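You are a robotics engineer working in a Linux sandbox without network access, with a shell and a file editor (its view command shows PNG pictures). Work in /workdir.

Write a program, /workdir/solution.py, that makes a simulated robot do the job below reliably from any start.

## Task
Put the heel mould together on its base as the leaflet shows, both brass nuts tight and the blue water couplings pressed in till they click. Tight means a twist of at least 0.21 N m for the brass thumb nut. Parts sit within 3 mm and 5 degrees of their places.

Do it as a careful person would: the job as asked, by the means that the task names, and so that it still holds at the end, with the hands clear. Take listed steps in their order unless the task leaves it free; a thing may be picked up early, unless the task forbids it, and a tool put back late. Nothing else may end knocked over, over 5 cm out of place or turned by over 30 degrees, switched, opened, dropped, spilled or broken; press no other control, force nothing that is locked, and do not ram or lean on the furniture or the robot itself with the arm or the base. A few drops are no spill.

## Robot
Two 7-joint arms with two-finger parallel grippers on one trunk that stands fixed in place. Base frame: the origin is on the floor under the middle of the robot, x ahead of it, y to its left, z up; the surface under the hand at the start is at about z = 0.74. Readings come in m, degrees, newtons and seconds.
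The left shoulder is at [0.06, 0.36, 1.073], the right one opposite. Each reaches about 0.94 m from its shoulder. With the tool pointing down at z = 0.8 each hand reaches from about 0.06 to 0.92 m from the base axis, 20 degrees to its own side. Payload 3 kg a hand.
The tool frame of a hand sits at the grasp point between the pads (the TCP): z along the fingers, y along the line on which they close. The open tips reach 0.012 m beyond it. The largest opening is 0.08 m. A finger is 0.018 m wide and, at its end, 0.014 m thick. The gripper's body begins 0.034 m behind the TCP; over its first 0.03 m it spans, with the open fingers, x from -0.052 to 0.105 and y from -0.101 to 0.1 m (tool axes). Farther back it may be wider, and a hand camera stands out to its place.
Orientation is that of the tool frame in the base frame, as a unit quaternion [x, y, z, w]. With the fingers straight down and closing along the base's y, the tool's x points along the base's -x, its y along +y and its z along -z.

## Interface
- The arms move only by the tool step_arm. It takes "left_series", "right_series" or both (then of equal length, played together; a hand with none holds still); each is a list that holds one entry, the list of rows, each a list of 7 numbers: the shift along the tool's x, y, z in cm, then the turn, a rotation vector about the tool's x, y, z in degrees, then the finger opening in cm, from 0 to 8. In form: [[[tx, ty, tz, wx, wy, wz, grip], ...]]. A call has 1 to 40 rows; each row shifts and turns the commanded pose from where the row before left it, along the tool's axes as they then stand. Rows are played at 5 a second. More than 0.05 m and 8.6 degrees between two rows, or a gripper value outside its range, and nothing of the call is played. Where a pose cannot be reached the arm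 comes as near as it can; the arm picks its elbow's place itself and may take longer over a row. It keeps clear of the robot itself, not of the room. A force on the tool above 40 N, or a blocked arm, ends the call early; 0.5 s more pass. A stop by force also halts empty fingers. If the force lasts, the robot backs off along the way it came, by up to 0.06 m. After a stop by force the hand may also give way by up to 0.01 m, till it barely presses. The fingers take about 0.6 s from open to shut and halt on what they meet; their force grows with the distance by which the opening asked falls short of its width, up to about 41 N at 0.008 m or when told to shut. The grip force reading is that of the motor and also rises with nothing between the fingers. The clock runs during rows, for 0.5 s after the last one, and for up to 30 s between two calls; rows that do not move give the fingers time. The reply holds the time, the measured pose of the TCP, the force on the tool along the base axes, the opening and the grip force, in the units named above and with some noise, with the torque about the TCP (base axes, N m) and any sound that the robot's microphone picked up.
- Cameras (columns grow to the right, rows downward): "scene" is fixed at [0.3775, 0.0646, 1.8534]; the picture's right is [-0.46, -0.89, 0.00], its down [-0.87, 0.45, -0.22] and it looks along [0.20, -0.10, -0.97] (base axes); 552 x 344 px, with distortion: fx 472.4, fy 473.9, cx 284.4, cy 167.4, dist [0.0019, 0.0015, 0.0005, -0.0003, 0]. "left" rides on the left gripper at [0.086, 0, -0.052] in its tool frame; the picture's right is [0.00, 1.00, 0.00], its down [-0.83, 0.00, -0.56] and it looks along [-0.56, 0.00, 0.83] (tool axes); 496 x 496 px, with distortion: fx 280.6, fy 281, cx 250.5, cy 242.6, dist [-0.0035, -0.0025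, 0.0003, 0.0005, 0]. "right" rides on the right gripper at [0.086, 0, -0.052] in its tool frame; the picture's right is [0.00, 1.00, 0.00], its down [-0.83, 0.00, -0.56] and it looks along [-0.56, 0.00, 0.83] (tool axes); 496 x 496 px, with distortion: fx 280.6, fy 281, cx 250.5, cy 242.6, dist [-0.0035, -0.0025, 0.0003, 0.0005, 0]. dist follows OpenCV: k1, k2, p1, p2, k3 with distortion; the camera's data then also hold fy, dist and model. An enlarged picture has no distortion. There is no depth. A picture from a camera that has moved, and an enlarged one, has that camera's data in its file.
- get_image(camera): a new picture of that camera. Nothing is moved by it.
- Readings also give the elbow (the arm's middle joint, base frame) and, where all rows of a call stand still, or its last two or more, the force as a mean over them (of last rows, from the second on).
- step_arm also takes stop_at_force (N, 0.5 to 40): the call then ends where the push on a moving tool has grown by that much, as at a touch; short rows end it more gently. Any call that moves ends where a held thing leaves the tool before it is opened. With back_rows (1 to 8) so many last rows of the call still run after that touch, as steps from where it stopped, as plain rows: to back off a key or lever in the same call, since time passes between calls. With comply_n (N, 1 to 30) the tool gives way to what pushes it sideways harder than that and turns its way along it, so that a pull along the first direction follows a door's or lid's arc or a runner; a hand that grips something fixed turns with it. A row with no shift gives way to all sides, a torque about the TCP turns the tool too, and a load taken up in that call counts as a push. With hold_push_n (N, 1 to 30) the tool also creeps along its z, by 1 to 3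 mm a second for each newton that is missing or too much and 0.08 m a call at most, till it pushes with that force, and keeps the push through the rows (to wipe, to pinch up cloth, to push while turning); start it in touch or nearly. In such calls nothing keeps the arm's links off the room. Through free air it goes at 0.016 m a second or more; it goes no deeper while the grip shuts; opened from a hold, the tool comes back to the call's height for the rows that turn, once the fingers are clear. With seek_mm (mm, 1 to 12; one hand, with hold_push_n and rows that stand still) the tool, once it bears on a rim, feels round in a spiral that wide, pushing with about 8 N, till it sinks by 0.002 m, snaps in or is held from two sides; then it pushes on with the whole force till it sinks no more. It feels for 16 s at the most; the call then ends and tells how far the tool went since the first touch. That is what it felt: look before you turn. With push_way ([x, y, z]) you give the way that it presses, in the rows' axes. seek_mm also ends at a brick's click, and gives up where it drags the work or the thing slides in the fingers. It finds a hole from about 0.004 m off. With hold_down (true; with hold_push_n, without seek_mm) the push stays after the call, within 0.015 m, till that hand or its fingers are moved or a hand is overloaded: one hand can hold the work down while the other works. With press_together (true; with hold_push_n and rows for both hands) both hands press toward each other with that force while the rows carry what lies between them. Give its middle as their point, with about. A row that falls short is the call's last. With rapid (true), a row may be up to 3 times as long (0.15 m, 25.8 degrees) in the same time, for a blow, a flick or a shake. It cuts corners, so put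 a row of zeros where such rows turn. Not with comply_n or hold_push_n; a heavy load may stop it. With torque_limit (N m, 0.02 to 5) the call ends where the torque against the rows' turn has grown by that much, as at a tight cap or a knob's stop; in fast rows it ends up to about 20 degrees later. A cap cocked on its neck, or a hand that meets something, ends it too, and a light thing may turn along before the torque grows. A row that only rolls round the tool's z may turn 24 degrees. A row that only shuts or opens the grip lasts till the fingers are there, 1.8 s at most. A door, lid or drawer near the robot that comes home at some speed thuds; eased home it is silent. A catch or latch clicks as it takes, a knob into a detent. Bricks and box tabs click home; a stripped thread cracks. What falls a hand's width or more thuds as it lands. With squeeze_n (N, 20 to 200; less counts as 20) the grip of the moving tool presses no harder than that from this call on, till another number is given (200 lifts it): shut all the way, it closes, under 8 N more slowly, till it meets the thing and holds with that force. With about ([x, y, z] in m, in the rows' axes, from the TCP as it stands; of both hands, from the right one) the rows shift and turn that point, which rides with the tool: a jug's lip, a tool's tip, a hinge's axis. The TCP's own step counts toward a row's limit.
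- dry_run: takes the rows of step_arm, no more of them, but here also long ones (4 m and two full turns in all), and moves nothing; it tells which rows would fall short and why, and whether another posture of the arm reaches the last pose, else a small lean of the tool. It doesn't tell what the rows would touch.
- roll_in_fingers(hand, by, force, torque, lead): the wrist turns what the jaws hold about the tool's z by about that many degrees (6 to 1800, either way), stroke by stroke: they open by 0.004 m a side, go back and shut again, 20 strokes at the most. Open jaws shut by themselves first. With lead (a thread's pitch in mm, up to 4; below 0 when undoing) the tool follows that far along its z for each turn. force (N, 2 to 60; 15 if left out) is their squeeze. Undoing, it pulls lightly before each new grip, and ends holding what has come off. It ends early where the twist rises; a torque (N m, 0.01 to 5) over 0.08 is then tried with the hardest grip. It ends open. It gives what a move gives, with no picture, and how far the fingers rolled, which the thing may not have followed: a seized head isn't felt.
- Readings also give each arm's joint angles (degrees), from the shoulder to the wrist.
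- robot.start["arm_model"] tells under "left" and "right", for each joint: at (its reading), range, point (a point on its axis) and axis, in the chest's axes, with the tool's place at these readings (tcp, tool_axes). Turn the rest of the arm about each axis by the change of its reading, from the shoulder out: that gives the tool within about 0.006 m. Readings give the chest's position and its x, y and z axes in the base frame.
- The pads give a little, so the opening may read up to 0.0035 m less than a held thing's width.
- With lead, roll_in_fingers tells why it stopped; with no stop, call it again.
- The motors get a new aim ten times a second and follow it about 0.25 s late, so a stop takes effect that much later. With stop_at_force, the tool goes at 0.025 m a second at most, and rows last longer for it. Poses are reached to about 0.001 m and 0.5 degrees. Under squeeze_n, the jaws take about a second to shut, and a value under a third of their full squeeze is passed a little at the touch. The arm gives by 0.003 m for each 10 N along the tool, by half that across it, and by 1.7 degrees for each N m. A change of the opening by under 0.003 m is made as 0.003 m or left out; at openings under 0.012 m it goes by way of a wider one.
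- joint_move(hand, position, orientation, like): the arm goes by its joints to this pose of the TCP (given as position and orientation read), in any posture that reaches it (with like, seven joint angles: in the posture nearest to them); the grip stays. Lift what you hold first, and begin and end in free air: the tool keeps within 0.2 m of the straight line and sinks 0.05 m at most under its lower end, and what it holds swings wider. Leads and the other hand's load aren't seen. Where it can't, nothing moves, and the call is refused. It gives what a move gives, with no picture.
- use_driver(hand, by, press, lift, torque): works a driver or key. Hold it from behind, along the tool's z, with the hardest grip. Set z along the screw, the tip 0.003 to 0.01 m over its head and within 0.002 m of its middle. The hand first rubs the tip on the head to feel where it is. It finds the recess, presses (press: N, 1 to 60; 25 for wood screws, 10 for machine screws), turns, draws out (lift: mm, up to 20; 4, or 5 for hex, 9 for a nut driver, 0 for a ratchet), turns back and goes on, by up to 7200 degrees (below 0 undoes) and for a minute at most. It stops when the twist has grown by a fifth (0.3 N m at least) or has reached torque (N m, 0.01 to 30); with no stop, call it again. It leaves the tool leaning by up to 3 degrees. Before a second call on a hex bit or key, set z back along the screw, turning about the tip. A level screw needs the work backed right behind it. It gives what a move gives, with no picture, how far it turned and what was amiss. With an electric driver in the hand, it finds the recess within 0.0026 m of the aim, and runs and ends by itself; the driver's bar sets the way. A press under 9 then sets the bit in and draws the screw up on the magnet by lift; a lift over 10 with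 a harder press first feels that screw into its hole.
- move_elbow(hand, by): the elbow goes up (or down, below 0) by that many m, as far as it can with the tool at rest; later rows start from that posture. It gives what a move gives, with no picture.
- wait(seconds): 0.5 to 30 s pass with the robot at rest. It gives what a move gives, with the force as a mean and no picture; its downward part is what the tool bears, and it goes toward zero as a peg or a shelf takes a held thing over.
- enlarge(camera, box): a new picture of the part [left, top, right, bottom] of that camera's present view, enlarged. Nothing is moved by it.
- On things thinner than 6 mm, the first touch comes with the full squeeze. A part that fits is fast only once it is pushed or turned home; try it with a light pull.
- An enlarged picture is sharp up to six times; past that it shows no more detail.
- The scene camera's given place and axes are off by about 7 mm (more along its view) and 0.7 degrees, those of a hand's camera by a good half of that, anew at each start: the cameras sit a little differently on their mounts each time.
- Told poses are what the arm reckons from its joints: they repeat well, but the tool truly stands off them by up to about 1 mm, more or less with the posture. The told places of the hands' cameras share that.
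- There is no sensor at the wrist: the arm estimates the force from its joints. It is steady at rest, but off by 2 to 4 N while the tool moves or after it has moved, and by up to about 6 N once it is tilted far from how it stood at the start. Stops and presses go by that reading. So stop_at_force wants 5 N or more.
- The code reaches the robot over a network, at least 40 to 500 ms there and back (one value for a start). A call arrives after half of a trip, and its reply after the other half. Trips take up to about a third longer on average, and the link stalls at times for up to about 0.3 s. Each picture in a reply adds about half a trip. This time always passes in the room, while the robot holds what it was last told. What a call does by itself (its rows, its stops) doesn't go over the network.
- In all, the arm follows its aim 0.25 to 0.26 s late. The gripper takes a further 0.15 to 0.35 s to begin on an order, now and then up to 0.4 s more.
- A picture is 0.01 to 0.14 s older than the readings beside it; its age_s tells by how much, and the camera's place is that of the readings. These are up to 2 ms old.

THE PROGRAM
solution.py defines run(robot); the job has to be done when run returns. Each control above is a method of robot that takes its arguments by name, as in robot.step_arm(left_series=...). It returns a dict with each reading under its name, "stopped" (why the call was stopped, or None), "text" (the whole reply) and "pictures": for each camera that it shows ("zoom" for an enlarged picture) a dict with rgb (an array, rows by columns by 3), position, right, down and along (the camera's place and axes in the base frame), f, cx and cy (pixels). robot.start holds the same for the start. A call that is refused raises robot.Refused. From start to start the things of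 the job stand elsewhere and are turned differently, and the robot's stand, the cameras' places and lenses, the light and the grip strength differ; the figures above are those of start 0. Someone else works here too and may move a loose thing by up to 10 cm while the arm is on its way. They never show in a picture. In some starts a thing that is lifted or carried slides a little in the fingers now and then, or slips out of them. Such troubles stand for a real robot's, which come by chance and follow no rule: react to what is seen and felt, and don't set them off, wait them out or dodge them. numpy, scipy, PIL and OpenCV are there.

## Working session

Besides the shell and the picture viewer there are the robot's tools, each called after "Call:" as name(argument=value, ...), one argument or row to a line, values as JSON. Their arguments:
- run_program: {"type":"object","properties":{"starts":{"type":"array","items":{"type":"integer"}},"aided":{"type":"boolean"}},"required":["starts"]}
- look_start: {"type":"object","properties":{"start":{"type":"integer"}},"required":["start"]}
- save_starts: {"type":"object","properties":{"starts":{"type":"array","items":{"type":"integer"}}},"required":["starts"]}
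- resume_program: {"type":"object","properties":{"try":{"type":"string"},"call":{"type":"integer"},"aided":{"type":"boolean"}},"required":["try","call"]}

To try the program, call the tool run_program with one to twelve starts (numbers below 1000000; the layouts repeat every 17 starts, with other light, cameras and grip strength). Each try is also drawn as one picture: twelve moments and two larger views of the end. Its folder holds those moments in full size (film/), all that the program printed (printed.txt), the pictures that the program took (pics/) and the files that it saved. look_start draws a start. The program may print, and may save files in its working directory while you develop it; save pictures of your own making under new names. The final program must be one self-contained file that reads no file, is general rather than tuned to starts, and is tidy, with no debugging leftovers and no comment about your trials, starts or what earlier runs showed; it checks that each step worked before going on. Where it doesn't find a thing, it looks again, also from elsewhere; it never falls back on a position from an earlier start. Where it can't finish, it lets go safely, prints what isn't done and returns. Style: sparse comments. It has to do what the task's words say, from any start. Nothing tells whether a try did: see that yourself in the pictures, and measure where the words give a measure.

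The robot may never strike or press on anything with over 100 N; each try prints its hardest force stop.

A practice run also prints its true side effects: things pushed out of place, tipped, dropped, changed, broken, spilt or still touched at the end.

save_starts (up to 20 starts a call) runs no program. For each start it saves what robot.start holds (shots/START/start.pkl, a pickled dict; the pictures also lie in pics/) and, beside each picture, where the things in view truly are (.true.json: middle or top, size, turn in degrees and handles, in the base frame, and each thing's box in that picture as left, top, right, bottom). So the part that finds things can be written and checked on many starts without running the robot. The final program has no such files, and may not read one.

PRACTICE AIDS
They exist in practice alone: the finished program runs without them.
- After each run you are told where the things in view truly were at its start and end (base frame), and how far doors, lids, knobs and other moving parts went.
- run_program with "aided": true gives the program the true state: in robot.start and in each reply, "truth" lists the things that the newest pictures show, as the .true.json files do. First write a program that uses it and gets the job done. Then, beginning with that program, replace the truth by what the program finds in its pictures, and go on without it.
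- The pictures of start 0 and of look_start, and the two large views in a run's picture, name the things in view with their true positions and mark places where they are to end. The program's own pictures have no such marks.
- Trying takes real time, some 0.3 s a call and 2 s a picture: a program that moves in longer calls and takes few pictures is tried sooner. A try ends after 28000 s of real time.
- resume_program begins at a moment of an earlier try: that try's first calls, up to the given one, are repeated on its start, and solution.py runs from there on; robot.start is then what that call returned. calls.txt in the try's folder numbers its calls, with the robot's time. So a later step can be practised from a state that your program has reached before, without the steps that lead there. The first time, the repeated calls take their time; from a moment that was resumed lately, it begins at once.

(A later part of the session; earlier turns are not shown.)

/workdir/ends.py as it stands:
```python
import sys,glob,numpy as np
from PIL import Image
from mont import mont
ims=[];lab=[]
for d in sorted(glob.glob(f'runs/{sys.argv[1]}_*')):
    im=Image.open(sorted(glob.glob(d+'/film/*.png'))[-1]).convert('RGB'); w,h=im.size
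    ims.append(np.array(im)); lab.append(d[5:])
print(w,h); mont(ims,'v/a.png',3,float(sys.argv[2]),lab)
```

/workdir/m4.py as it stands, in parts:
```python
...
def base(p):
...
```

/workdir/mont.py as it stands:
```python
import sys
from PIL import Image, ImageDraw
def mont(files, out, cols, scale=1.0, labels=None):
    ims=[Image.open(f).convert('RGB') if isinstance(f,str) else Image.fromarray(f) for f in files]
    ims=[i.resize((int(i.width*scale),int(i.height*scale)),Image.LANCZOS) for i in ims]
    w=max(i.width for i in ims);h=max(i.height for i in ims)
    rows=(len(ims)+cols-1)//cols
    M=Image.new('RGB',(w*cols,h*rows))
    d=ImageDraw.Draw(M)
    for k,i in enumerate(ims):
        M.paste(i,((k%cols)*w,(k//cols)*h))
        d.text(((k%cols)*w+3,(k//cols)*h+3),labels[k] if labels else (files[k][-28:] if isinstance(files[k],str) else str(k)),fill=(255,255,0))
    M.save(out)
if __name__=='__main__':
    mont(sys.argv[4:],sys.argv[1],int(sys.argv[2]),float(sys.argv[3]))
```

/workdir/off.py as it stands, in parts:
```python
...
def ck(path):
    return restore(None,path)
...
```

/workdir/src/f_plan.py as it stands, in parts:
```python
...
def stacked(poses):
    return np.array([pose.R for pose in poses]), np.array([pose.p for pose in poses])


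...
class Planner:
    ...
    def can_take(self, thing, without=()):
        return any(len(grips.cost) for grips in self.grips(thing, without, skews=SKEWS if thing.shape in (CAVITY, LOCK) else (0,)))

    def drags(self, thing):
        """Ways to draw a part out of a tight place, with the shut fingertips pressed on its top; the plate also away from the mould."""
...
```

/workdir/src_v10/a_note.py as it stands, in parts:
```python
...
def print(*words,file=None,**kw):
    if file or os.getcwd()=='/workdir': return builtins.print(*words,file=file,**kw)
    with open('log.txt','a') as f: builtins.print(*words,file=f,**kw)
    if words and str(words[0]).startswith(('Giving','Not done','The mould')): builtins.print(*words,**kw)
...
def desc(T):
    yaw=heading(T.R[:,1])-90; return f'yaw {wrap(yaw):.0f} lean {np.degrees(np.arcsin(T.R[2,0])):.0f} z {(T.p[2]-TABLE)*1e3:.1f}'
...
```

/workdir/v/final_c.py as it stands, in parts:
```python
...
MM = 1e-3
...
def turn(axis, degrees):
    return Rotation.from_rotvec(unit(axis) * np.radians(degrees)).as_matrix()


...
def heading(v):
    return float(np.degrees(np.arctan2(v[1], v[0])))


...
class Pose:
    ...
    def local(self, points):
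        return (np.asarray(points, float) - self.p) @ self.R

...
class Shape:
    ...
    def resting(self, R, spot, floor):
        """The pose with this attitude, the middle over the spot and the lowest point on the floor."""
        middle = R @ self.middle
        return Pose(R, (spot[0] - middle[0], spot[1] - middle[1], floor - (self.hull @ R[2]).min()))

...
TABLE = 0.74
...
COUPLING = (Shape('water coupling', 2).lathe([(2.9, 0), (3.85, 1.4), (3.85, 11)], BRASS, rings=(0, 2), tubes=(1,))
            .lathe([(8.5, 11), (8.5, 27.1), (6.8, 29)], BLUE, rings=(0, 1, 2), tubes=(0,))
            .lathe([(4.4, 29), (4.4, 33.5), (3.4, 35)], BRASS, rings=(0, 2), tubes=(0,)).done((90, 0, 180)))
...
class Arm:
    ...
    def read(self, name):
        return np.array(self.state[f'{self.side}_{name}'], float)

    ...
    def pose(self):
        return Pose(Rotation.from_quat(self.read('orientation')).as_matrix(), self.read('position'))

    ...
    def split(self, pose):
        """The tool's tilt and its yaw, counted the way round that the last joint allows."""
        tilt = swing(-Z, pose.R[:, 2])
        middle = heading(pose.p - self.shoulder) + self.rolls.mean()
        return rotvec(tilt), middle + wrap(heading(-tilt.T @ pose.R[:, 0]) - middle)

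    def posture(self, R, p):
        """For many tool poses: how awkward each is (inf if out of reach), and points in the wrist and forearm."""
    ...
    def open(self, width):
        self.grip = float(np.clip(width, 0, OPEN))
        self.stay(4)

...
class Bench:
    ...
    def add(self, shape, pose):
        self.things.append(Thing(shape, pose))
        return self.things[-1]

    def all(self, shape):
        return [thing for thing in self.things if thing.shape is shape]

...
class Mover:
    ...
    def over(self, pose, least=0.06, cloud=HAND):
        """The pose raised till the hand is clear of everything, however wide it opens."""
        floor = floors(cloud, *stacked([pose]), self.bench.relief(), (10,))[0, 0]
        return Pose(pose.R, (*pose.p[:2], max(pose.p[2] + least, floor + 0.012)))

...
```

```bash
cd /workdir && sed -n 130,440p src/e_bench.py
```

```text
    arms, bare = list({view.arm.side: view.arm for view in views}.values()), Relief()
    views = [v for v in views if v.find(base(BASE.points))[2].mean() > 0.3]
    spread = np.tile([3, 3, 7, 6, 6, 6, 0.6, 0.6, 0.6], len(arms))

    def unpack(x):
        own = dict(zip(arms, x[3:].reshape(-1, 9) * MM))
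        return (Pose(turn(Z, x[2]) @ first.R, first.p + (x[0] * MM, x[1] * MM, 0)),
                {arm: Pose().twisted(own[arm][:6], np.zeros(3)) for arm in arms}, {arm: own[arm][6:] for arm in arms})

    def misses(x):
        pose, mounts, bias = unpack(x)
        off = np.concatenate([((v.pixel(pose(marks) + bias[v.arm], v.told @ mounts[v.arm]) - seen) * scale).ravel()
                              for v, marks, seen, scale in sightings]) / 0.4
        return np.r_[np.sign(off) * np.sqrt(4 * np.log1p(off ** 2 / 4)), x[3:] / spread]

    first, x = base, np.zeros(3 + len(spread))
    for reach, turns, doubt in ((16, (-2, 0, 2), (4, 4, 3, 0.4, 0.4, 2)), (4.5, (0,), (2, 2, 1, 0.2, 0.2, 1)),
                                (0, (0,), (1, 1, 0.5, 0.1, 0.1, 0.3))):
        sightings = []
        for view in views:
            pose = settle(BASE, base, [view], bare, reach, turns, doubt)
            if judge(BASE, pose, [view], bare, 0.7).edges > 0.4:
                shown = BASE.points[view.find(pose(BASE.points))[2]]
                marks = shown.mean(0) + np.outer((-1, 1), Y * shown[:, 1].std())
                scale = np.linalg.norm(pose(marks[0]) - view.camera.p) / view.f / MM
                sightings.append((view, marks, view.pixel(pose(marks)), scale))
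        if min(sum(s[0].arm is arm for s in sightings) for arm in arms) < 4:
            raise Trouble('the base is not seen well enough to calibrate the cameras')
        x = least_squares(misses, x).x
        base, mounts, _ = unpack(x)
        for arm in arms:
            arm.mount = mounts[arm]
    note('calibrate', len(sightings), len(views), x[3:].round(1), np.abs(misses(x)[:4 * len(sightings)]).mean() * 0.4)
    return base


def silhouette(view, things, grow=2):
    mask = np.zeros(view.hand.shape, np.uint8)
    for thing in things:
        for piece in thing.shape.pieces:
            points = thing.pose(piece)
            if view.camera.local(points)[:, 2].min() > 0.01:
                cv2.fillConvexPoly(mask, cv2.convexHull((view.pixel(points) / 2).astype(np.int32)), 1)
    depth = (view.camera.p[2] - TABLE) / max(0.3, -view.camera.R[2, 2])
    return cv2.dilate(mask, disc(min(10, int(grow * MM * view.f / depth / 2) + 1))) > 0


def blends_in(thing, views, layers):
    """The share of a thing's surroundings that has its own colour."""
    around = [np.zeros(1)]
    for view, (layer, valid) in zip(views, layers):
        if view.find(thing.middle)[2]:
            around.append(layer[silhouette(view, [thing], 6) & ~silhouette(view, [thing], 2) & valid])
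    return np.concatenate(around).mean() / 255


def best_views(views, point, most):
    """Those that show the point largest, and not at their rim."""
    around = point + corners((-8, -8, 0), (8, 8, 0)) * MM
    shown = [v for v in views if v.find(around)[2].all()]
    return sorted(shown, key=lambda v: np.linalg.norm(point - v.camera.p) / v.f)[:most]


class Bench:
    """What is known to stand on the table."""

    def __init__(self, arms):
        self.arms, self.things, self.base = arms, [], None
        self.leads, self.sought_at, self.hunches, self.mirages = [], [], [], []
        self.clutter = np.zeros(Relief.SIZE, np.float32)
        self.top = np.ones((Relief.SIZE[0] // 2, Relief.SIZE[1] // 2), np.uint8)

    def add(self, shape, pose):
        self.things.append(Thing(shape, pose))
        return self.things[-1]

    def all(self, shape):
        return [thing for thing in self.things if thing.shape is shape]

    def missing(self):
        return [shape for shape, count in COUNTS.items() if len(self.all(shape)) < count]

    def loose(self):
        return [t for t in self.things if t.slot is None and t.shape not in (BASE, LEAFLET, RACK)]

    def lose(self, thing):
        self.things.remove(thing)
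        self.leads.append(thing.middle)

    def doubt(self, thing):
        """Forgets a thing that may never have been there."""
        self.mirages.append((thing.shape, thing.middle))
        self.lose(thing)

    def riders(self, thing):
        """The loose parts that lie on it."""
        own = Relief([thing])
        return [t for t in self.loose() if t.height > thing.height + 2 and (own.map[own.cells(t.pose(t.shape.hull))] > 0).any()]

    def by_mould(self, point):
        return (np.abs(self.base.pose.local(point)[:2]) < (0.1, 0.2)).all()

    def relief(self, *but, least=0.0):
        return Relief([thing for thing in self.things if thing not in but], np.maximum(self.clutter, least))

    def solids(self, *but):
        return Relief([thing for thing in self.things if thing not in but])

    def overlaps(self, shape, pose, *but):
        skin = pose(shape.skin[:200] - 1.4 * MM * shape.normals[:200])
        for thing in self.things:
            if thing not in but and np.linalg.norm(thing.middle - skin[0]) < thing.shape.radius + 2 * shape.radius:
                if thing.shape.inside(thing.pose.local(skin)).mean() > 0.04:
                    return True
        return False

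    def find_large(self, shape, views, poses):
        """Adds the racks or the plate at those of the poses that the views bear out."""
        relief = self.solids()
        for verdict, pose in sorted(((judge(shape, pose, views, relief, 0.7), pose) for pose in poses), key=lambda f: -f[0].weight):
            note('  large', shape.name, pose.p.round(4), heading(pose.R[:, 0]), angle(pose.R[:, 2], Z), *verdict)
            free = self.plausible(shape, pose) and not self.overlaps(shape, pose, *self.loose())
            if verdict.good and shape in self.missing() and free:
                note('found', shape.name)
                self.add(shape, pose)

    def find_racks(self, views):
        poses = slabs(views, WOOD, 44, 164, 26, np.arange(0, 180, 5), 6) if RACK in self.missing() else ()
        self.find_large(RACK, views, [settle(RACK, pose, views, self.solids(), 7, (-2, 0, 2)) for pose in poses])

    def find_plate(self, views):
        """By its outline if it lies on the mat or face down, by its two blue rings if it lies on other things."""
        if PLATE not in self.missing():
            return
        relief, rings, yaws = self.solids(), specks(views, BLUE), np.arange(0, 180, 2.5)
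        poses = [settle(PLATE, pose, views, relief, 7, (-2, 0, 2)) for pose in slabs(views, GREY, 52, 286, 12, yaws, 6)]
        turned = [settle(PLATE, (pose @ FLIP).shifted(4 * MM * Z), views, relief) for pose in poses]
        turned += [plate_face_down(pose.shifted((height - 12) * MM * Z), views, relief)
                   for height in (20, 42, 64, 86) for pose in slabs(views, GREY, 52, 286, height, yaws, 1)]
        poses += [pose for pose in turned if all(np.linalg.norm(np.abs(pose.local(ring)) - PORT_Y * MM * Y) > 0.015 for ring in rings)]
        poses += [plate_by_rings(a, b, views, relief) for a, b in itertools.combinations(rings, 2)
                  if abs(np.linalg.norm(a - b) / MM - 2 * PORT_Y) < 10]
        self.find_large(PLATE, views, poses)

    def map_table(self, views):
        mat = from_above(views, tints(views, MAT), 0)[0] > 0.7
        _, labels, stats, _ = cv2.connectedComponentsWithStats(cv2.erode(mat.astype(np.uint8), disc(2)))
        rows, cols = np.nonzero(labels == 1 + stats[1:, cv2.CC_STAT_AREA].argmax())
        self.top = cv2.fillConvexPoly(np.zeros_like(self.top), cv2.convexHull(np.c_[cols, rows].astype(np.int32)), 1)

    @property
    def rim(self):
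        """A map of how far it is to the table's edge."""
        return cv2.distanceTransform(self.top, cv2.DIST_L2, 5) * CELL

    def map_clutter(self, views):
        """Whatever is not mat and not a known thing is taken to fill all the room that the pictures leave it."""
        layers = [(np.uint8(255) * (view.stuff[MAT] < 100), (view.hand > 1) & ~silhouette(view, self.things, 4)) for view in views]
        clutter, standing = np.zeros(self.top.shape, np.float32), None
        for height in range(5, 80, 10):
            share, count = from_above(views, layers, height)
            filled = cv2.morphologyEx(((share > 0.8) & (count > 0.9) & (self.top > 0)).astype(np.uint8), cv2.MORPH_OPEN, disc(3))
            standing = cv2.dilate(filled, disc(8)) if standing is None else standing
            clutter[(filled & standing) > 0] = (height + 10) * MM
        self.clutter = cv2.resize(clutter, Relief.SIZE[::-1], interpolation=cv2.INTER_NEAREST)

    def plausible(self, shape, pose):
        middle = pose(shape.middle)
        x, y, _ = self.all(LEAFLET)[0].pose.local(middle)
        return (self.rim[cell_of(middle)] > 8 * MM and height_of(shape, pose) > -2 and (x < 0.003 or abs(y) > 0.205)
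                and min(np.linalg.norm(middle - arm.shoulder) for arm in self.arms) < 0.97
                and sum(other is shape and np.linalg.norm(middle - place) < 0.015 for other, place in self.mirages) < 2)

    def identify(self, shape, spot, views, relief, rests, floors=(0,), reach=12, tilted=False):
        """The pose of a part near the spot that the pictures bear out best, with their verdict."""
        views, fits = best_views(views, np.r_[spot[:2], TABLE + 0.015 + np.mean(floors) * MM], 4), []
        for pose in hunt(shape, rests, spot, views[:3], relief, reach * max(1, shape.radius / 0.025), floors, tilted) if views else ():
            raised = tilted or height_of(shape, pose) > 2
            pose = refine(shape, pose, views, relief, LOOSE if raised else FLAT)
            if self.plausible(shape, pose) and not self.overlaps(shape, pose):
                verdict, odd = judge(shape, pose, views, relief, 0.6), abs(pose.R[2, 2] - shape.rests[0][2, 2]) > 0.1
                fits.append((verdict._replace(weight=verdict.weight - 0.5 * (int(odd) + raised + tilted)), pose))
        return best_fit(fits)

    def examine(self, shape, spot, views, relief, depth, reach=12):
        """The best fit near a spot. Depth 0 tries the usual way of lying first, 1 all flat ways, 2 tilted ones too."""
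        fits = [self.identify(shape, spot, views, relief, shape.rests if depth else shape.rests[:1], reach=reach)]
        if not depth and fits[0][0].weight > 0:
            fits.append(self.identify(shape, fits[0][1](shape.middle), views, relief, shape.rests[1:], reach=8))
        under = -relief.gap(np.r_[spot[:2], TABLE] + square(reach + (depth == 2) * shape.radius / MM / 2, 4)) / MM
        under = np.where(under < 100, under, 0)
        low, high = max(0, min(under.min(), under.max() - 30)), under.max()
        if high > 3 and (depth or fits[0][0].weight > 0):
            floors = np.arange(high, max(low, high - 33, 2), -3)
            fits.append(self.identify(shape, spot, views, relief, shape.rests, np.union1d(floors, np.round(under)), reach))
        if depth == 2 and high > 3 and best_fit(fits)[0].edges < 0.7:
            floors = np.arange(max(0, low - 14), high + 4, 4)
            fits.append(self.identify(shape, spot, views, relief, shape.tilts, floors, reach, True))
        return best_fit(fits)

    def refit(self, thing, views):
        """A known thing's pose in new views, with their verdict; where they are in doubt, other ways of lying are tried too."""
        shape, old, relief = thing.shape, squared(thing.shape, thing.pose), self.solids(thing)
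        doubt = FLAT if lies_flat(shape, old) else LOOSE if len(views) > 1 else (2, 2, 1, 1, 1, 4)
        pose = settle(shape, old, views, relief, 5, doubt=doubt)
        verdict = judge(shape, pose, views, relief, 0.6)
        if shape is not PLATE and (verdict.edges < 0.78 or old.R[2, 2] < 0.9):
            self.things.remove(thing)
            if len(views) > 1:
                other = self.examine(shape, thing.middle, views, relief, 1 + (verdict.edges < 0.65))
            else:
                other = self.identify(shape, thing.middle, views, relief, shape.rests, (max(0, thing.height),))
            self.things.append(thing)
            if other[0].edges > verdict.edges + 0.05:
                return other
        return verdict, pose

    def verify(self, thing, views):
        """Keeps a new find only if close views of it bear it out."""
        verdict, pose = self.refit(thing, views)
        note('  verify', thing.shape.name, pose(thing.shape.middle).round(3), *verdict, *thing.shape.apart(pose, thing.pose))
        if verdict.firm:
            thing.pose = pose
        else:
            self.mirages.append((thing.shape, thing.middle))
            self.things.remove(thing)

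    def review(self, views):
        """Forgets the things that the views show to be gone. While a part is missing, it may just be hiding those in the mould."""
        for thing in [thing for thing in self.things if thing.shape not in (BASE, LEAFLET) and not (thing.slot and self.missing())]:
            shape, relief, edges = thing.shape, self.solids(thing), []
            for view in best_views(views, thing.middle, 3):
                shown = sum(len(s.points) for s in sights(shape, thing.pose, [view], relief))
                if shown > max(20, 0.25 * len(shape.points)) and np.linalg.norm(thing.middle - view.camera.p) < 0.42:
                    edges.append(judge(shape, settle(shape, thing.pose, [view], relief, 3), [view], relief, 0.7).edges)
            note('  review', thing.shape.name, np.round(edges, 2)) if edges and max(edges) < 0.6 else 0
            if edges and max(edges) < 0.42 and (len(edges) > 1 or not thing.slot):
                note('gone', thing.shape.name, thing.middle.round(3))
                self.lose(thing)

    def update(self, views):
        """A plate that is not accounted for would hide things and be mistaken for others, so it comes first."""
        self.find_plate(views)
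        if PLATE not in self.missing():
            self.review(views)
            self.find(views)

    def seating(self, thing, views):
        """The pose of a part that should be in its slot, but may sit high or aside; with the share of its edges seen."""
        shape, relief, fits = thing.shape, self.solids(thing), []
        for shifts, doubt in ((np.zeros((1, 3)), (0.5, 0.5, 1)), (square(0, 1, range(28)), (0.4, 0.4, 3)), (square(12, 1.5), (3, 3, 0.4))):
            start = thing.pose.shifted(shifts[scan(shape, thing.pose, shifts, views, relief, 100).argmax()])
            pose = refine(shape, start, views, relief, (*doubt, 1, 1, 1))
            fits.append((judge(shape, pose, views, relief).edges - 0.04 * len(fits), pose))
        shot(views[-1], [(shape, max(fits, key=lambda fit: fit[0])[1])], 'seat')
        note('  seated', np.round([f[0] for f in fits], 2), ((max(fits, key=lambda fit: fit[0])[1](shape.middle) - thing.middle) / MM).round(1), thing.fast)
        return max(fits, key=lambda fit: fit[0])

    def place_of(self, slot):
        return self.all(slot.host)[0].pose @ slot.local

    def find_in_socket(self, shape, place, views, least):
        """Adds a part that stands in a hole, even askew or not all the way down."""
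        views, relief, pivot = best_views(views, place(shape.middle), 4), self.solids(), place.p + 0.01 * Z
        poses = [place] + [place.turned(turn(level(way), lean), pivot) for lean in (4, 8, 12) for way in range(0, 360, 240 // lean)]
        fits = []
        for rough in [place] + [pose for _, pose in ranked(shape, poses, square(1.5, 1.5, range(0, 16, 2)), views, relief)[:3]]:
            pose = refine(shape, rough, views, relief, (1, 1, 2, 1.5, 1.5, 1))
            verdict = judge(shape, pose, views, relief, 0.7)
            if self.plausible(shape, pose) and not self.overlaps(shape, pose, *self.all(RACK)) and verdict.weight > 2.2:
                fits.append((verdict._replace(weight=verdict.edges - 0.1 * (rough is not place)), pose))
        verdict, pose = best_fit(fits)
        note('  socket', shape.name, place.p.round(3), pose and angle(pose.R[:, 2], Z), pose and (pose.p[2] - place.p[2]) / MM, *verdict)
        if verdict.edges > least:
            self.add(shape, pose)

    def find(self, views):
        """Adds missing things that the views show: on the mat first, then on top of other things."""
        self.find_racks(views)
        self.find_plate(views)
        for rack, end in itertools.product(self.all(RACK), (-1, 1)):
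            place = rack.pose @ Pose(p=(0, end * 0.06, 0.004))
            if PILLAR in self.missing() and not self.overlaps(PILLAR, place, rack):
                self.find_in_socket(PILLAR, place, views, 0.45)
        for depth, shape in itertools.product((0, 1), MAIN_STUFF):
            if shape in self.missing() and views:
                self.find_kind(shape, views, depth)

    def find_kind(self, shape, views, depth, spots=None):
        """Fits a kind of part at the spots, or else where its colour shows; what comes close is kept as a hunch."""
        stuff, relief = MAIN_STUFF[shape], self.solids()
        hiding = [t for t in self.things if not depth or t.shape is LEAFLET or (t.shape.stuff == stuff).mean() > 0.5]
        masks = [silhouette(view, hiding) for view in views]
        layers = [(view.stuff[stuff] * ~mask, (view.hand > 1) & ~mask) for view, mask in zip(views, masks)]
        tall, size = np.ptp(shape.hull[:, 2]) / MM, min(shape.radius, 0.03) / CELL
        heights = range(8, 130, 12) if depth else (12,) if shape is PILLAR else (0.9 * tall, 0.5 * tall)
        maps = (from_above(views, layers, height)[0] for height in heights)
        blobs = np.max([cv2.GaussianBlur(t, (0, 0), size / 3) - cv2.GaussianBlur(t, (0, 0), size * 1.2) * 1.5 for t in maps], 0)
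        if spots is None:
            spots = peaks(blobs * self.top, max(5, int(size / 2)), 0.12, 3 + 3 * (COUNTS[shape] - len(self.all(shape))))
            spots += self.sought_at if depth else []
        fits = [(*self.examine(shape, spot, views, relief, depth, 12 + 4 * depth), spot) for spot in spots]
        for verdict, pose, spot in sorted(fits, key=lambda fit: -fit[0].weight):
            blend = 0.3 if pose is None else blends_in(Thing(shape, pose), views, layers)
            good = verdict.good and verdict.weight > (3.5, 2.2, 3)[depth] and (blend < 0.35 or verdict.edges > 0.7 - depth / 20)
            if pose is not None: note('found' if good else '  no', shape.name, pose(shape.middle).round(4), int(angle(pose.R[:, 2], Z)), *verdict, blend, depth)
            if good and shape in self.missing() and not self.overlaps(shape, pose):
                self.add(shape, pose)
            elif depth < 2 and (pose is None or not self.overlaps(shape, pose)):
                point = pose(shape.middle) if verdict.weight > 0.8 else np.r_[spot, TABLE + 0.012 - relief.gap(np.r_[spot, TABLE])]
                self.hunches.append((max(verdict.weight, 0) + 3 * blobs[cell_of(spot)] - 3 * blend - 1.5 * depth, shape, point))
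```

```bash
cd /workdir && python3 ends.py 061 0.8; ls runs | tail -30; ls runs/061_start120; head -c 1500 runs/061_start120/printed.txt; cat src/a_note.py
```

```text
640 400
046_start110
047_start110
048_start110
049_start110
050_start110
051_start110
052_start110
053_start110
054_start110
055_start111
055_start112
055_start113
055_start114
055_start115
055_start116
055_start117
055_start118
057_start114
058_start86
058_start88
058_start90
058_start93
058_start95
058_start97
059_start93
060_start99
061_start119
061_start120
061_start121
061_start122
calls.txt
film
film.png
pics
printed.txt
solution.py
Retrying: the water coupling is not where it was
Retrying: the water coupling is out of reach
Retrying: the water coupling is out of reach
Retrying: the water coupling is out of reach
Retrying: the water coupling is out of reach
Retrying: the water coupling is out of reach
Retrying: the water coupling is out of reach
Retrying: the water coupling is not where it was
Retrying: the water coupling is out of reach
Retrying: the water coupling is out of reach
Retrying: the water coupling is out of reach
Retrying: the water coupling is out of reach
Retrying: the water coupling is out of reach
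Retrying: the water coupling is out of reach
Retrying: the water coupling is out of reach
Retrying: the water coupling is out of reach
Retrying: the water coupling is out of reach
Retrying: the water coupling is not where it was
Retrying: the water coupling is out of reach
Retrying: the water coupling is not where it was
Retrying: the water coupling is out of reach
Retrying: the water coupling is out of reach
Retrying: the water coupling is out of reach
Retrying: the water coupling is out of reach
Retrying: the water coupling is out of reach
Retrying: the water coupling is out of reach
Retrying: the water coupling is out of reach
Retrying: the water coupling is out of reach
Retrying: the water coupling is out of reach
Retrying: the water coupling is out of reach
Retrying: the water coupling is out of reach
Retrying: the water coupling is out of reach
Retrying: the water coupling is out of reach

import pickle, time
import builtins, os
def print(*words,file=None,**kw):
    if file or os.getcwd()=='/workdir': return builtins.print(*words,file=file,**kw)
    with open('log.txt','a') as f: builtins.print(*words,file=f,**kw)
    if words and str(words[0]).startswith(('Giving','Not done','The mould')): builtins.print(*words,**kw)
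def note(*words):
    print(*[np.round(w, 2) if isinstance(w, (float, np.floating)) else w for w in words])
CAP=[5000]; CALLS=[0]; SHOTS=[0]; T0=time.time()
def note_view(arm):
    with open('views.txt','a') as f: print(arm.side,arm.width,arm.state['clock'],file=f)
def note_arm(arm):
    arm.posture(*stacked([arm.pose]))
    with open('arm.txt','a') as f: builtins.print(arm.side,*arm.pose.p.round(3),*rotvec(arm.pose.R).round(3),*np.round(np.ravel(arm.dbg),3),*arm.read('joint angles'),*arm.read('elbow'),file=f)
def desc(T):
    yaw=heading(T.R[:,1])-90; return f'yaw {wrap(yaw):.0f} lean {np.degrees(np.arcsin(T.R[2,0])):.0f} z {(T.p[2]-TABLE)*1e3:.1f}'
def rgb_of(view): return np.clip(np.exp(view.log/View.LOG)-14,0,255)
def shot(view,things,name):
    im=cv2.resize((255*(rgb_of(view)/255.)**0.75).astype(np.uint8),None,fx=2,fy=2)
    for sh,T in things:
        for s in sights(sh,T,[view],Relief.BARE):
            P=T(s.points); t=s.tangents@T.R.T*sh.pitch*MM*.3
            for a,b in zip(view.pixel(P-t),view.pixel(P+t)):
                cv2.line(im,tuple((((a+.5)*2-.5)*16).astype(int).tolist()),tuple((((b+.5)*2-.5)*16).astype(int).tolist()),(255,0,0),1,cv2.LINE_AA,4)
    SHOTS[0]+=1; cv2.imwrite(f's{SHOTS[0]:03d}_{name}.jpg',im[::-1,::-1,::-1]); print(f'  s{SHOTS[0]:03d}',end='')
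def checkpoint(job):
    SLOTS=[s for step in STEPS for s in step]; W=job.bench; st=job.arms[0].state
    name=f"ck_{st['clock']:.1f}.pkl"
    pickle.dump(dict(things=[(t.shape.name,t.pose.R,t.pose.p,SLOTS.index(t.slot) if t.slot else None,{k:v for k,v in t.__dict__.items() if k not in ('shape','pose','slot')}) for t in W.things],
        clutter=(W.clutter[::2,::2]/MM).round().astype(np.uint8),top=np.packbits(W.top),leads=W.leads,
        arms=[(a.mount.R,a.mount.p,a.lens.R,a.lens.p,a.grip,a.aim.R,a.aim.p,a.cast) for a in job.arms],
        state={k:v for k,v in st.items() if k!='pictures'},pictures={k:{q:(w if q!='rgb' else w.shape) for q,w in v.items()} for k,v in st['pictures'].items()}),open(name,'wb'))
    print('CK',name,'real',round(time.time()-T0))
    if st['clock']>CAP[0]: raise SystemExit('dev time cap')
def restore(robot,path):
    c=pickle.load(open('/workdir/runs/'+path,'rb')); SLOTS=[s for step in STEPS for s in step]
    SH={s.name:s for s in (BASE,PLATE,CAVITY,PIN,LOCK,SEAT,PILLAR,NUT,SPRUE,COUPLING,RACK,LEAFLET)}
    class R: pass
    r=R(); r.start=dict(c['state'],pictures={k:dict(v,rgb=np.zeros(v['rgb'],np.uint8)) for k,v in c['pictures'].items()}); job=Job(r); W=job.bench
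    for a,(mR,mp,lR,lp,g,aR,ap,*cast) in zip(job.arms,c['arms']): a.cast=cast[0] if cast else (0,0); a.robot,a.mount,a.lens,a.grip,a.aim=robot,Pose(mR,mp),Pose(lR,lp),g,Pose(aR,ap)
    for n,Rm,p,s,more in c['things']:
        t=W.add(SH[n],Pose(Rm,p)); t.slot=SLOTS[s] if s is not None else None; t.__dict__.update(more)
    W.base=W.things[0]; W.leads=c['leads']; W.top=np.unpackbits(c['top'])[:W.top.size].reshape(W.top.shape)
    W.clutter=cv2.resize(c['clutter'].astype(np.float32)*MM,Relief.SIZE[::-1],interpolation=cv2.INTER_NEAREST)
    return job
def heard(arm): return ' | '.join(l for l in arm.state['text'].split('\n') if not l.startswith(('left_', 'right_', 'chest', 'clock', 'stopped', 'left ', 'right ', 'stops so')))
```

View /workdir/v/a.png

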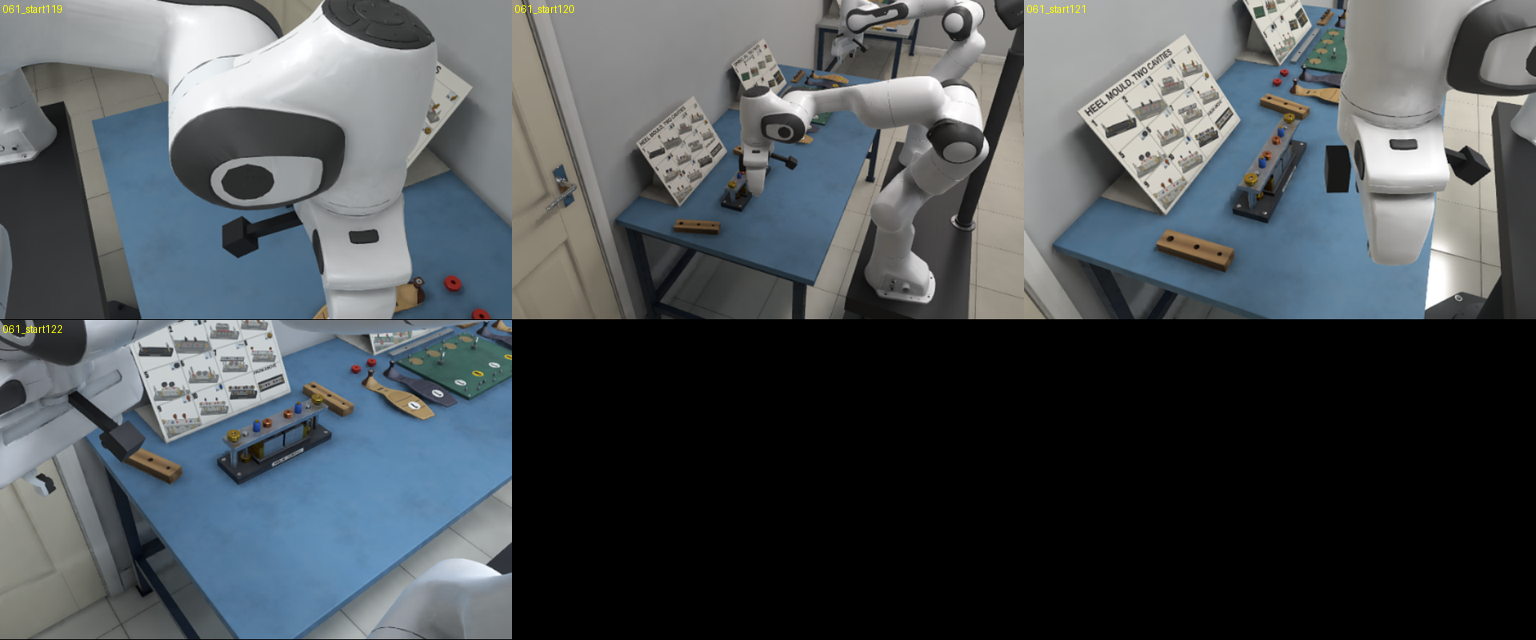

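```bash
cd /workdir && cat src/c_arm.py; cat S17; cat runs/061_start121/printed.txt
```

```text
DOWN = np.diag([-1.0, 1.0, -1.0])
OPEN = 0.08
EASY_JOINTS = (0, -25, 0, 137, 0, 68, 0)


class Trouble(Exception):
    """A step did not go as planned."""


class Mishap(Trouble):
    """A part slipped or was moved, through no fault of the plan."""


class Halt(Exception):
    """The job cannot go on."""


def attitude(yaw, lean=0.0):
    """Fingers down, the camera toward the robot at yaw 0; a lean over 0 lifts the camera's side."""
    return turn(Z, yaw) @ turn(Y, lean) @ DOWN


class Arm:
    def __init__(self, robot, state, side):
        self.robot, self.state, self.side = robot, state, side
        model = state['arm_model'][side]
        self.shoulder = np.add(state['chest position'], model['point'][0])
        self.sign, self.sense = np.sign(self.shoulder[1]), -np.sign(np.dot(model['axis'][6], model['tool_axes'][2]))
        self.rolls = np.sort(self.sense * np.array(model['range'][6]))
        self.grip, self.aim, self.snaps = OPEN, self.pose, 0
        picture = state['pictures'][side]
        camera = np.transpose([picture['right'], picture['down'], picture['along']])
        self.lens = self.pose.inv() @ Pose(Rotation.from_matrix(camera).as_matrix(), picture['position'])
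        self.mount, self.cast = Pose(), colour_cast(picture['rgb'])

    def read(self, name):
        return np.array(self.state[f'{self.side}_{name}'], float)

    @property
    def pose(self):
        return Pose(Rotation.from_quat(self.read('orientation')).as_matrix(), self.read('position'))

    def call(self, control, **arguments):
        try:
            reply = getattr(self.robot, control)(**arguments)
        except self.robot.Refused as refusal:
            raise Trouble(f'the robot refused: {refusal}')
        self.state.update({k: v for k, v in reply.items() if k != 'pictures'})
        if 'heard' in reply['text']: note('  HEARD', heard(self), self.state['clock'])
        self.snaps += any(sound in reply['text'] for sound in ('snap', 'click'))
        return reply

    def act(self, control, **arguments):
        """A control that moves the hand by itself."""
        reply = self.call(control, hand=self.side, **arguments)
        self.aim = self.pose
        return reply

    def split(self, pose):
        """The tool's tilt and its yaw, counted the way round that the last joint allows."""
        tilt = swing(-Z, pose.R[:, 2])
        middle = heading(pose.p - self.shoulder) + self.rolls.mean()
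        return rotvec(tilt), middle + wrap(heading(-tilt.T @ pose.R[:, 0]) - middle)

    def posture(self, R, p):
        """For many tool poses: how awkward each is (inf if out of reach), and points in the wrist and forearm."""
        z = R[..., 2]
        wrist = flange = p - 0.207 * z - self.shoulder
        for _ in range(6):
            span = np.linalg.norm(wrist, axis=1, keepdims=True)
            out = wrist / span
            up = unit(Z - out * out[:, 2:])
            drop = np.arccos(np.clip((0.3928 ** 2 + span ** 2 - 0.3266 ** 2) / (2 * 0.3928 * span), -1, 1)) + np.radians(12.1)
            forearm = out * np.cos(drop) - up * np.sin(drop)
            back = unit(z * (forearm * z).sum(1, keepdims=True) - forearm)
            wrist = 0.3 * wrist + 0.7 * (flange + 0.088 * back)
        span = np.linalg.norm(wrist, axis=1)
        bend = np.degrees(np.arccos(np.clip((forearm * z).sum(1), -1, 1)))
        roll = np.degrees(np.arctan2((R[..., 1] * back).sum(1), (R[..., 0] * back).sum(1)))
        roll = np.abs(wrap(roll - self.rolls.mean())) - np.ptp(self.rolls) / 2
        near = np.linalg.norm((p - self.shoulder)[:, :2], axis=1)
        twist = np.degrees(np.arccos(np.clip((np.cross(back, z) * np.cross(out, up)).sum(1), -1, 1)))
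        cost = (1.5 * ramp(span, 0.68, 0.716) + ramp(span, 0.36, 0.27) + ramp(bend, 30, 12) + 1.5 * ramp(roll, -40, -12)
                + 4 * ramp(twist, 55, 110) + ramp(near, 0.42, 0.3) + 2 * ramp(-p[:, 1] * self.sign, 0, 0.3))
        cost[(span > 0.716) | (span < 0.27) | (bend < 12) | (bend > 150) | (roll > -12) | (twist > 130) | (near < 0.3)] = np.inf
        self.dbg = span, bend, roll
        return cost, self.limb(self.shoulder + wrist, forearm, np.cross(back, z))

    def limb(self, wrist, along, hinge):
        return np.stack([wrist - a * along + b * self.sign * hinge for a in (0, 0.08, 0.16) for b in (0, 0.075)], -2)

    @property
    def forearm(self):
        """Those points as they stand now, by the joints' readings."""
        bend, roll = self.read('joint angles')[5:]
        back, z = self.pose.R @ level(self.sense * roll), self.pose.R[:, 2]
        return self.limb(self.pose.p - 0.207 * z + 0.088 * back, turn(np.cross(back, z), bend) @ z, np.cross(back, z))

    def between(self, a, b, step, bend):
        (tilt_a, yaw_a), (tilt_b, yaw_b) = self.split(a), self.split(b)
        tilting, yawing = np.degrees(np.linalg.norm(tilt_b - tilt_a)), abs(yaw_b - yaw_a)
        turning = np.sqrt(tilting ** 2 + yawing ** 2 + tilting * yawing * max(map(np.linalg.norm, (tilt_a, tilt_b))))
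        n = int(np.ceil(max(np.linalg.norm(b.p - a.p) / step, turning / bend, 1)))
        return [Pose(Rotation.from_rotvec(tilt_a + t * (tilt_b - tilt_a)).as_matrix() @ attitude(yaw_a + t * (yaw_b - yaw_a)),
                     a.p + t * (b.p - a.p)) for t in np.arange(1, n + 1) / n]

    def rows(self, stops, step, bend):
        rows, at = [], self.aim
        for stop in stops:
            for pose in self.between(at, stop, step, bend):
                move, at = at.inv() @ pose, pose
                rows.append([*(move.p * 100), *np.degrees(rotvec(move.R)), self.grip * 100])
        return np.array(rows).tolist()

    def play(self, rows, end, **options):
        """Rows start from the commanded pose, which is not told: it is reckoned, and drawn toward the readings."""
        for i in range(0, len(rows), 40):
            reply = self.call('step_arm', **{self.side + '_series': [rows[i:i + 40]]}, **options)
            if reply['stopped']:
                break
        miss = np.r_[self.pose.p - end.p, rotvec(self.pose.R @ end.R.T)]
        lost = reply['stopped'] or 'hold_push_n' in options or np.linalg.norm(miss[:3]) > 6 * MM
        self.aim = self.pose if lost else end.twisted(0.25 * miss, end.p)
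        return reply

    def look(self, point, span):
        """An enlarged picture about the point, that wide there."""
        picture = self.state['pictures'][self.side]
        q = (self.pose @ self.lens @ self.mount).local(point)
        size = np.array(picture['rgb'].shape[1::-1]) - 1
        half = np.clip(span / 2 * picture['f'] / q[2], size.min() / 12 + 1, size.min() / 2)
        middle = np.clip(np.array([picture['cx'], picture['cy']]) + picture['f'] * q[:2] / q[2], half, size - half)
        return self.view(*(middle - half), *(middle + half))

    def view(self, *box):
        note_view(self)
        return View(self.robot.enlarge(camera=self.side, box=[int(v) for v in box])['pictures']['zoom'], self)

    def aiming(self, point, distance, R):
        """The tool pose in which the camera looks straight at the point."""
        return Pose(R, point - R @ self.lens(distance * Z))

    def go(self, *stops, step=0.04, bend=8.0, **options):
        return self.play(self.rows(stops, step, bend), stops[-1], **options)

    def can(self, *stops):
        """Whether the robot says that it reaches all of these in turn."""
        try:
            reply = self.robot.dry_run(**{self.side + '_series': [self.rows(stops, 0.25, 40)]})
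        except self.robot.Refused:
            note('  dry refused')
            return False
        if 'fall short' in reply['text']: note('  short', reply['text'][:200])
        return 'fall short' not in reply['text']

    def stay(self, n=2, **options):
        return self.go(*[self.aim] * n, **options)

    def open(self, width):
        self.grip = float(np.clip(width, 0, OPEN))
        self.stay(4)

    def press(self, force, aside):
        """Pushes straight down, however the tool leans, and shifts aside meanwhile."""
        return self.go(*[self.aim.shifted(aside)] * 6, hold_push_n=force, push_way=(-self.aim.R[2]).tolist())

    @property
    def width(self):
        return float(self.read('gripper_width'))

    @property
    def home(self):
        return Pose(attitude(self.sign * 20), (0.45, self.sign * 0.5, TABLE + 0.38))

    @property
    def swivel(self):
        """How far the elbow has swung aside from its highest place."""
        out = unit(self.pose((0, 0, -0.207)) - self.shoulder)
        return angle(np.cross(out, Z), np.cross(out, self.read('elbow') - self.shoulder))

    @property
    def is_wound(self):
        return self.swivel > 30 or np.abs(self.read('joint angles')[[0, 2]]).max() > 65

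    def unwind(self):
        self.act('joint_move', position=self.home.p.tolist(), orientation=Rotation.from_matrix(self.home.R).as_quat().tolist(),
                 like=list(EASY_JOINTS))

    def effort(self, pose):
        return np.linalg.norm(pose.p - self.pose.p) + abs(self.split(pose)[1] - self.split(self.pose)[1]) / 300
025_start68 024_start69 024_start70 025_start37 025_start38 025_start39 025_start40 024_start58 024_start59 024_start60 024_start61 024_start62 024_start63 024_start64 025_start65 024_start66 025_start67
Retrying: the core pin slipped out
Retrying: the core pin slipped out
Retrying: the guide pillar slipped out
Retrying: the guide pillar slipped out
The mould is assembled.
```

```bash
cd /workdir && cp -r src src_v11 && ls runs/058_start86/ck_* | sort -t_ -k3 -n | tr '\n' ' ' | head -c 1500; cat > t40.py <<'E'
exec(open('off.py').read())
import copy
cks=sorted(glob.glob('runs/058_start86/ck_*.pkl'),key=lambda f:float(f.split('ck_')[1][:-4]))
job=ck(cks[-1][5:]); W=job.bench; P=job.planner
print(W.base.pose.p, heading(W.base.pose.R[:,0]), [(t.shape.name,t.slot is not None) for t in W.things if not t.slot])
c=W.all(COUPLING)[0]; c.slot=None; c.done=False
for yaw in (0,180):
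    R=turn(Z,heading(W.base.pose.R[:,1])+yaw)@turn(Y,90)
    c.pose=COUPLING.resting(R,np.array([.746,.096,0]),TABLE)
    print('local',W.base.pose.local(c.middle)); t=time.time(); print('can',P.can_take(c),time.time()-t)
    t=time.time(); D=P.drags(c); print(len(D),time.time()-t)
    seen=set()
    for d in D:
        k=(d.arm.side,desc(d.start)[:17])
        if k not in seen and len(seen)<14:
            seen.add(k); cost=[d.arm.posture(*stacked([q]))[0][0].round(2) for q in (d.start,d.end,job.worker.over(d.end))]; d.arm.posture(*stacked([d.end]))
            print(round(d.cost,1),d.arm.side,desc(d.start),((d.end.p-d.start.p)/MM).round(),cost,np.round(np.ravel(d.arm.dbg),3))
E
python3 t40.py
```

```text
runs/058_start86/ck_203.4.pkl runs/058_start86/ck_256.6.pkl runs/058_start86/ck_282.6.pkl runs/058_start86/ck_305.5.pkl runs/058_start86/ck_344.7.pkl runs/058_start86/ck_412.1.pkl runs/058_start86/ck_446.8.pkl runs/058_start86/ck_486.2.pkl runs/058_start86/ck_537.7.pkl runs/058_start86/ck_580.0.pkl [0.68529627 0.10593706 0.74      ] 0.026106251585091656 [('base', False), ('leaflet', False), ('rack', False), ('rack', False), ('guide pillar', False), ('guide pillar', False), ('cavity block', False), ('cavity block', False), ('cavity block', False), ('cavity block', False), ('seat core', False), ('seat core', False), ('locking block', False), ('locking block', False), ('thumb nut', False), ('sprue bush', False), ('core pin', False), ('core pin', False), ('sprue bush', False), ('water coupling', False), ('water coupling', False), ('cover plate', False)]
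local [ 0.06069919 -0.00996472  0.008585  ]
can False 0.3157229423522949
282 0.5118865966796875
2.2 left yaw 0 lean 0 z 28.2 [ 32. -32.  -3.] [np.float64(0.0), np.float64(0.81), np.float64(0.56)] [  0.699  57.371 -95.547]
2.2 left yaw -180 lean 0 z 28.2 [ 32. -32.  -3.] [np.float64(0.0), np.float64(0.81), np.float64(0.56)] [  0.699  57.371 -52.453]
2.3 left yaw -90 lean 0 z 28.2 [ 32. -32.  -3.] [np.float64(0.0), np.float64(1.1), np.float64(0.85)] [   0.707   59.868 -141.992]
2.3 left yaw -75 lean 0 z 28.2 [ 32. -32.  -3.] [np.float64(0.0), np.float64(1.14), np.float64(0.89)] [   0.707   60.251 -156.885]
2.5 left yaw -15 lean 0 z 28.2 [ 32. -32.  -3.] [np.float64(0.0), np.float64(0.95), np.float64(0.69)] [   0.703   58.451 -110.675]
2.5 left yaw 15 lean 0 z 28.2 [ 32. -32.  -3.] [np.float64(0.0), np.float64(0.93), np.float64(0.68)] [  0.702  58.303 -80.537]
2.5 left yaw -165 lean 0 z 28.2 [ 32. -32.  -3.] [np.float64(0.0), np.float64(0.93), np.float64(0.68)] [  0.702  58.303 -67.463]
2.5 left yaw -60 lean 0 z 28.2 [ 32. -32.  -3.] [np.float64(0.0), np.float64(1.02), np.float64(0.75)] [   0.704   59.064 -155.887]
2.6 left yaw -105 lean 0 z 28.2 [ 32. -32.  -3.] [np.float64(0.0), np.float64(1.05), np.float64(0.8)] [   0.705   59.368 -127.077]
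2.6 left yaw -135 lean 0 z 28.2 [ 32. -32.  -3.] [np.float64(0.0), np.float64(1.03), np.float64(0.78)] [  0.705  59.188 -97.244]
2.7 left yaw 165 lean 0 z 28.2 [ 32. -32.  -3.] [np.float64(0.21), np.float64(1.09), np.float64(0.84)] [  0.703  58.451 -37.325]
2.7 left yaw -150 lean 0 z 28.2 [ 32. -32.  -3.] [np.float64(0.0), np.float64(1.04), np.float64(0.79)] [  0.705  59.29  -82.419]
2.8 left yaw -120 lean 0 z 28.2 [ 32. -32.  -3.] [np.float64(0.0), np.float64(1.11), np.float64(0.86)] [   0.707   59.916 -112.162]
2.9 left yaw 30 lean 0 z 28.2 [ 32. -32.  -3.] [np.float64(0.0), np.float64(1.19), np.float64(0.94)] [  0.709  60.723 -65.931]
local [ 0.06069919 -0.00996472  0.008585  ]
can False 0.22898578643798828
625 0.6049044132232666
1.2 left yaw -180 lean 0 z 29.1 [ 32. -32.  -3.] [np.float64(0.0), np.float64(0.85), np.float64(0.6)] [  0.7    57.711 -52.188]
1.2 left yaw -90 lean 0 z 29.1 [ 32. -32.  -3.] [np.float64(0.0), np.float64(0.91), np.float64(0.66)] [   0.702   58.238 -141.9  ]
1.2 left yaw 0 lean 0 z 29.1 [ 32. -32.  -3.] [np.float64(0.0), np.float64(0.85), np.float64(0.6)] [  0.7    57.711 -95.812]
1.4 left yaw 0 lean 0 z 28.2 [ 32. -32.  -3.] [np.float64(0.0), np.float64(0.76), np.float64(0.51)] [  0.698  57.004 -95.745]
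1.6 left yaw 15 lean 0 z 28.2 [ 32. -32.  -3.] [np.float64(0.0), np.float64(0.88), np.float64(0.63)] [  0.701  57.909 -80.735]
1.6 left yaw -165 lean 0 z 28.2 [ 32. -32.  -3.] [np.float64(0.0), np.float64(0.88), np.float64(0.63)] [  0.701  57.909 -67.265]
1.7 left yaw -105 lean 0 z 29.1 [ 32. -32.  -3.] [np.float64(0.0), np.float64(1.1), np.float64(0.86)] [   0.706   59.928 -126.925]
1.7 left yaw -75 lean 0 z 28.2 [ 32. -32.  -3.] [np.float64(0.0), np.float64(1.0), np.float64(0.75)] [   0.704   58.905 -156.822]
2.1 left yaw -60 lean 0 z 28.2 [ 32. -32.  -3.] [np.float64(0.0), np.float64(1.14), np.float64(0.89)] [   0.707   60.229 -155.854]
2.3 left yaw -15 lean 0 z 28.2 [ 32. -32.  -3.] [np.float64(0.0), np.float64(0.98), np.float64(0.73)] [   0.703   58.73  -110.683]
2.3 left yaw 30 lean 0 z 28.2 [ 32. -32.  -3.] [np.float64(0.0), np.float64(0.99), np.float64(0.74)] [  0.704  58.863 -65.778]
2.3 left yaw -120 lean 0 z 29.1 [ 32. -32.  -3.] [np.float64(0.0), np.float64(0.92), np.float64(0.67)] [   0.702   58.277 -112.071]
2.4 left yaw -150 lean 0 z 28.2 [ 32. -32.  -3.] [np.float64(0.0), np.float64(1.24), np.float64(0.99)] [  0.71   61.262 -82.276]
2.5 left yaw 60 lean 0 z 29.1 [ 32. -32.  -3.] [np.float64(0.15), np.float64(1.14), np.float64(0.89)] [  0.702  58.277 -35.929]
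```

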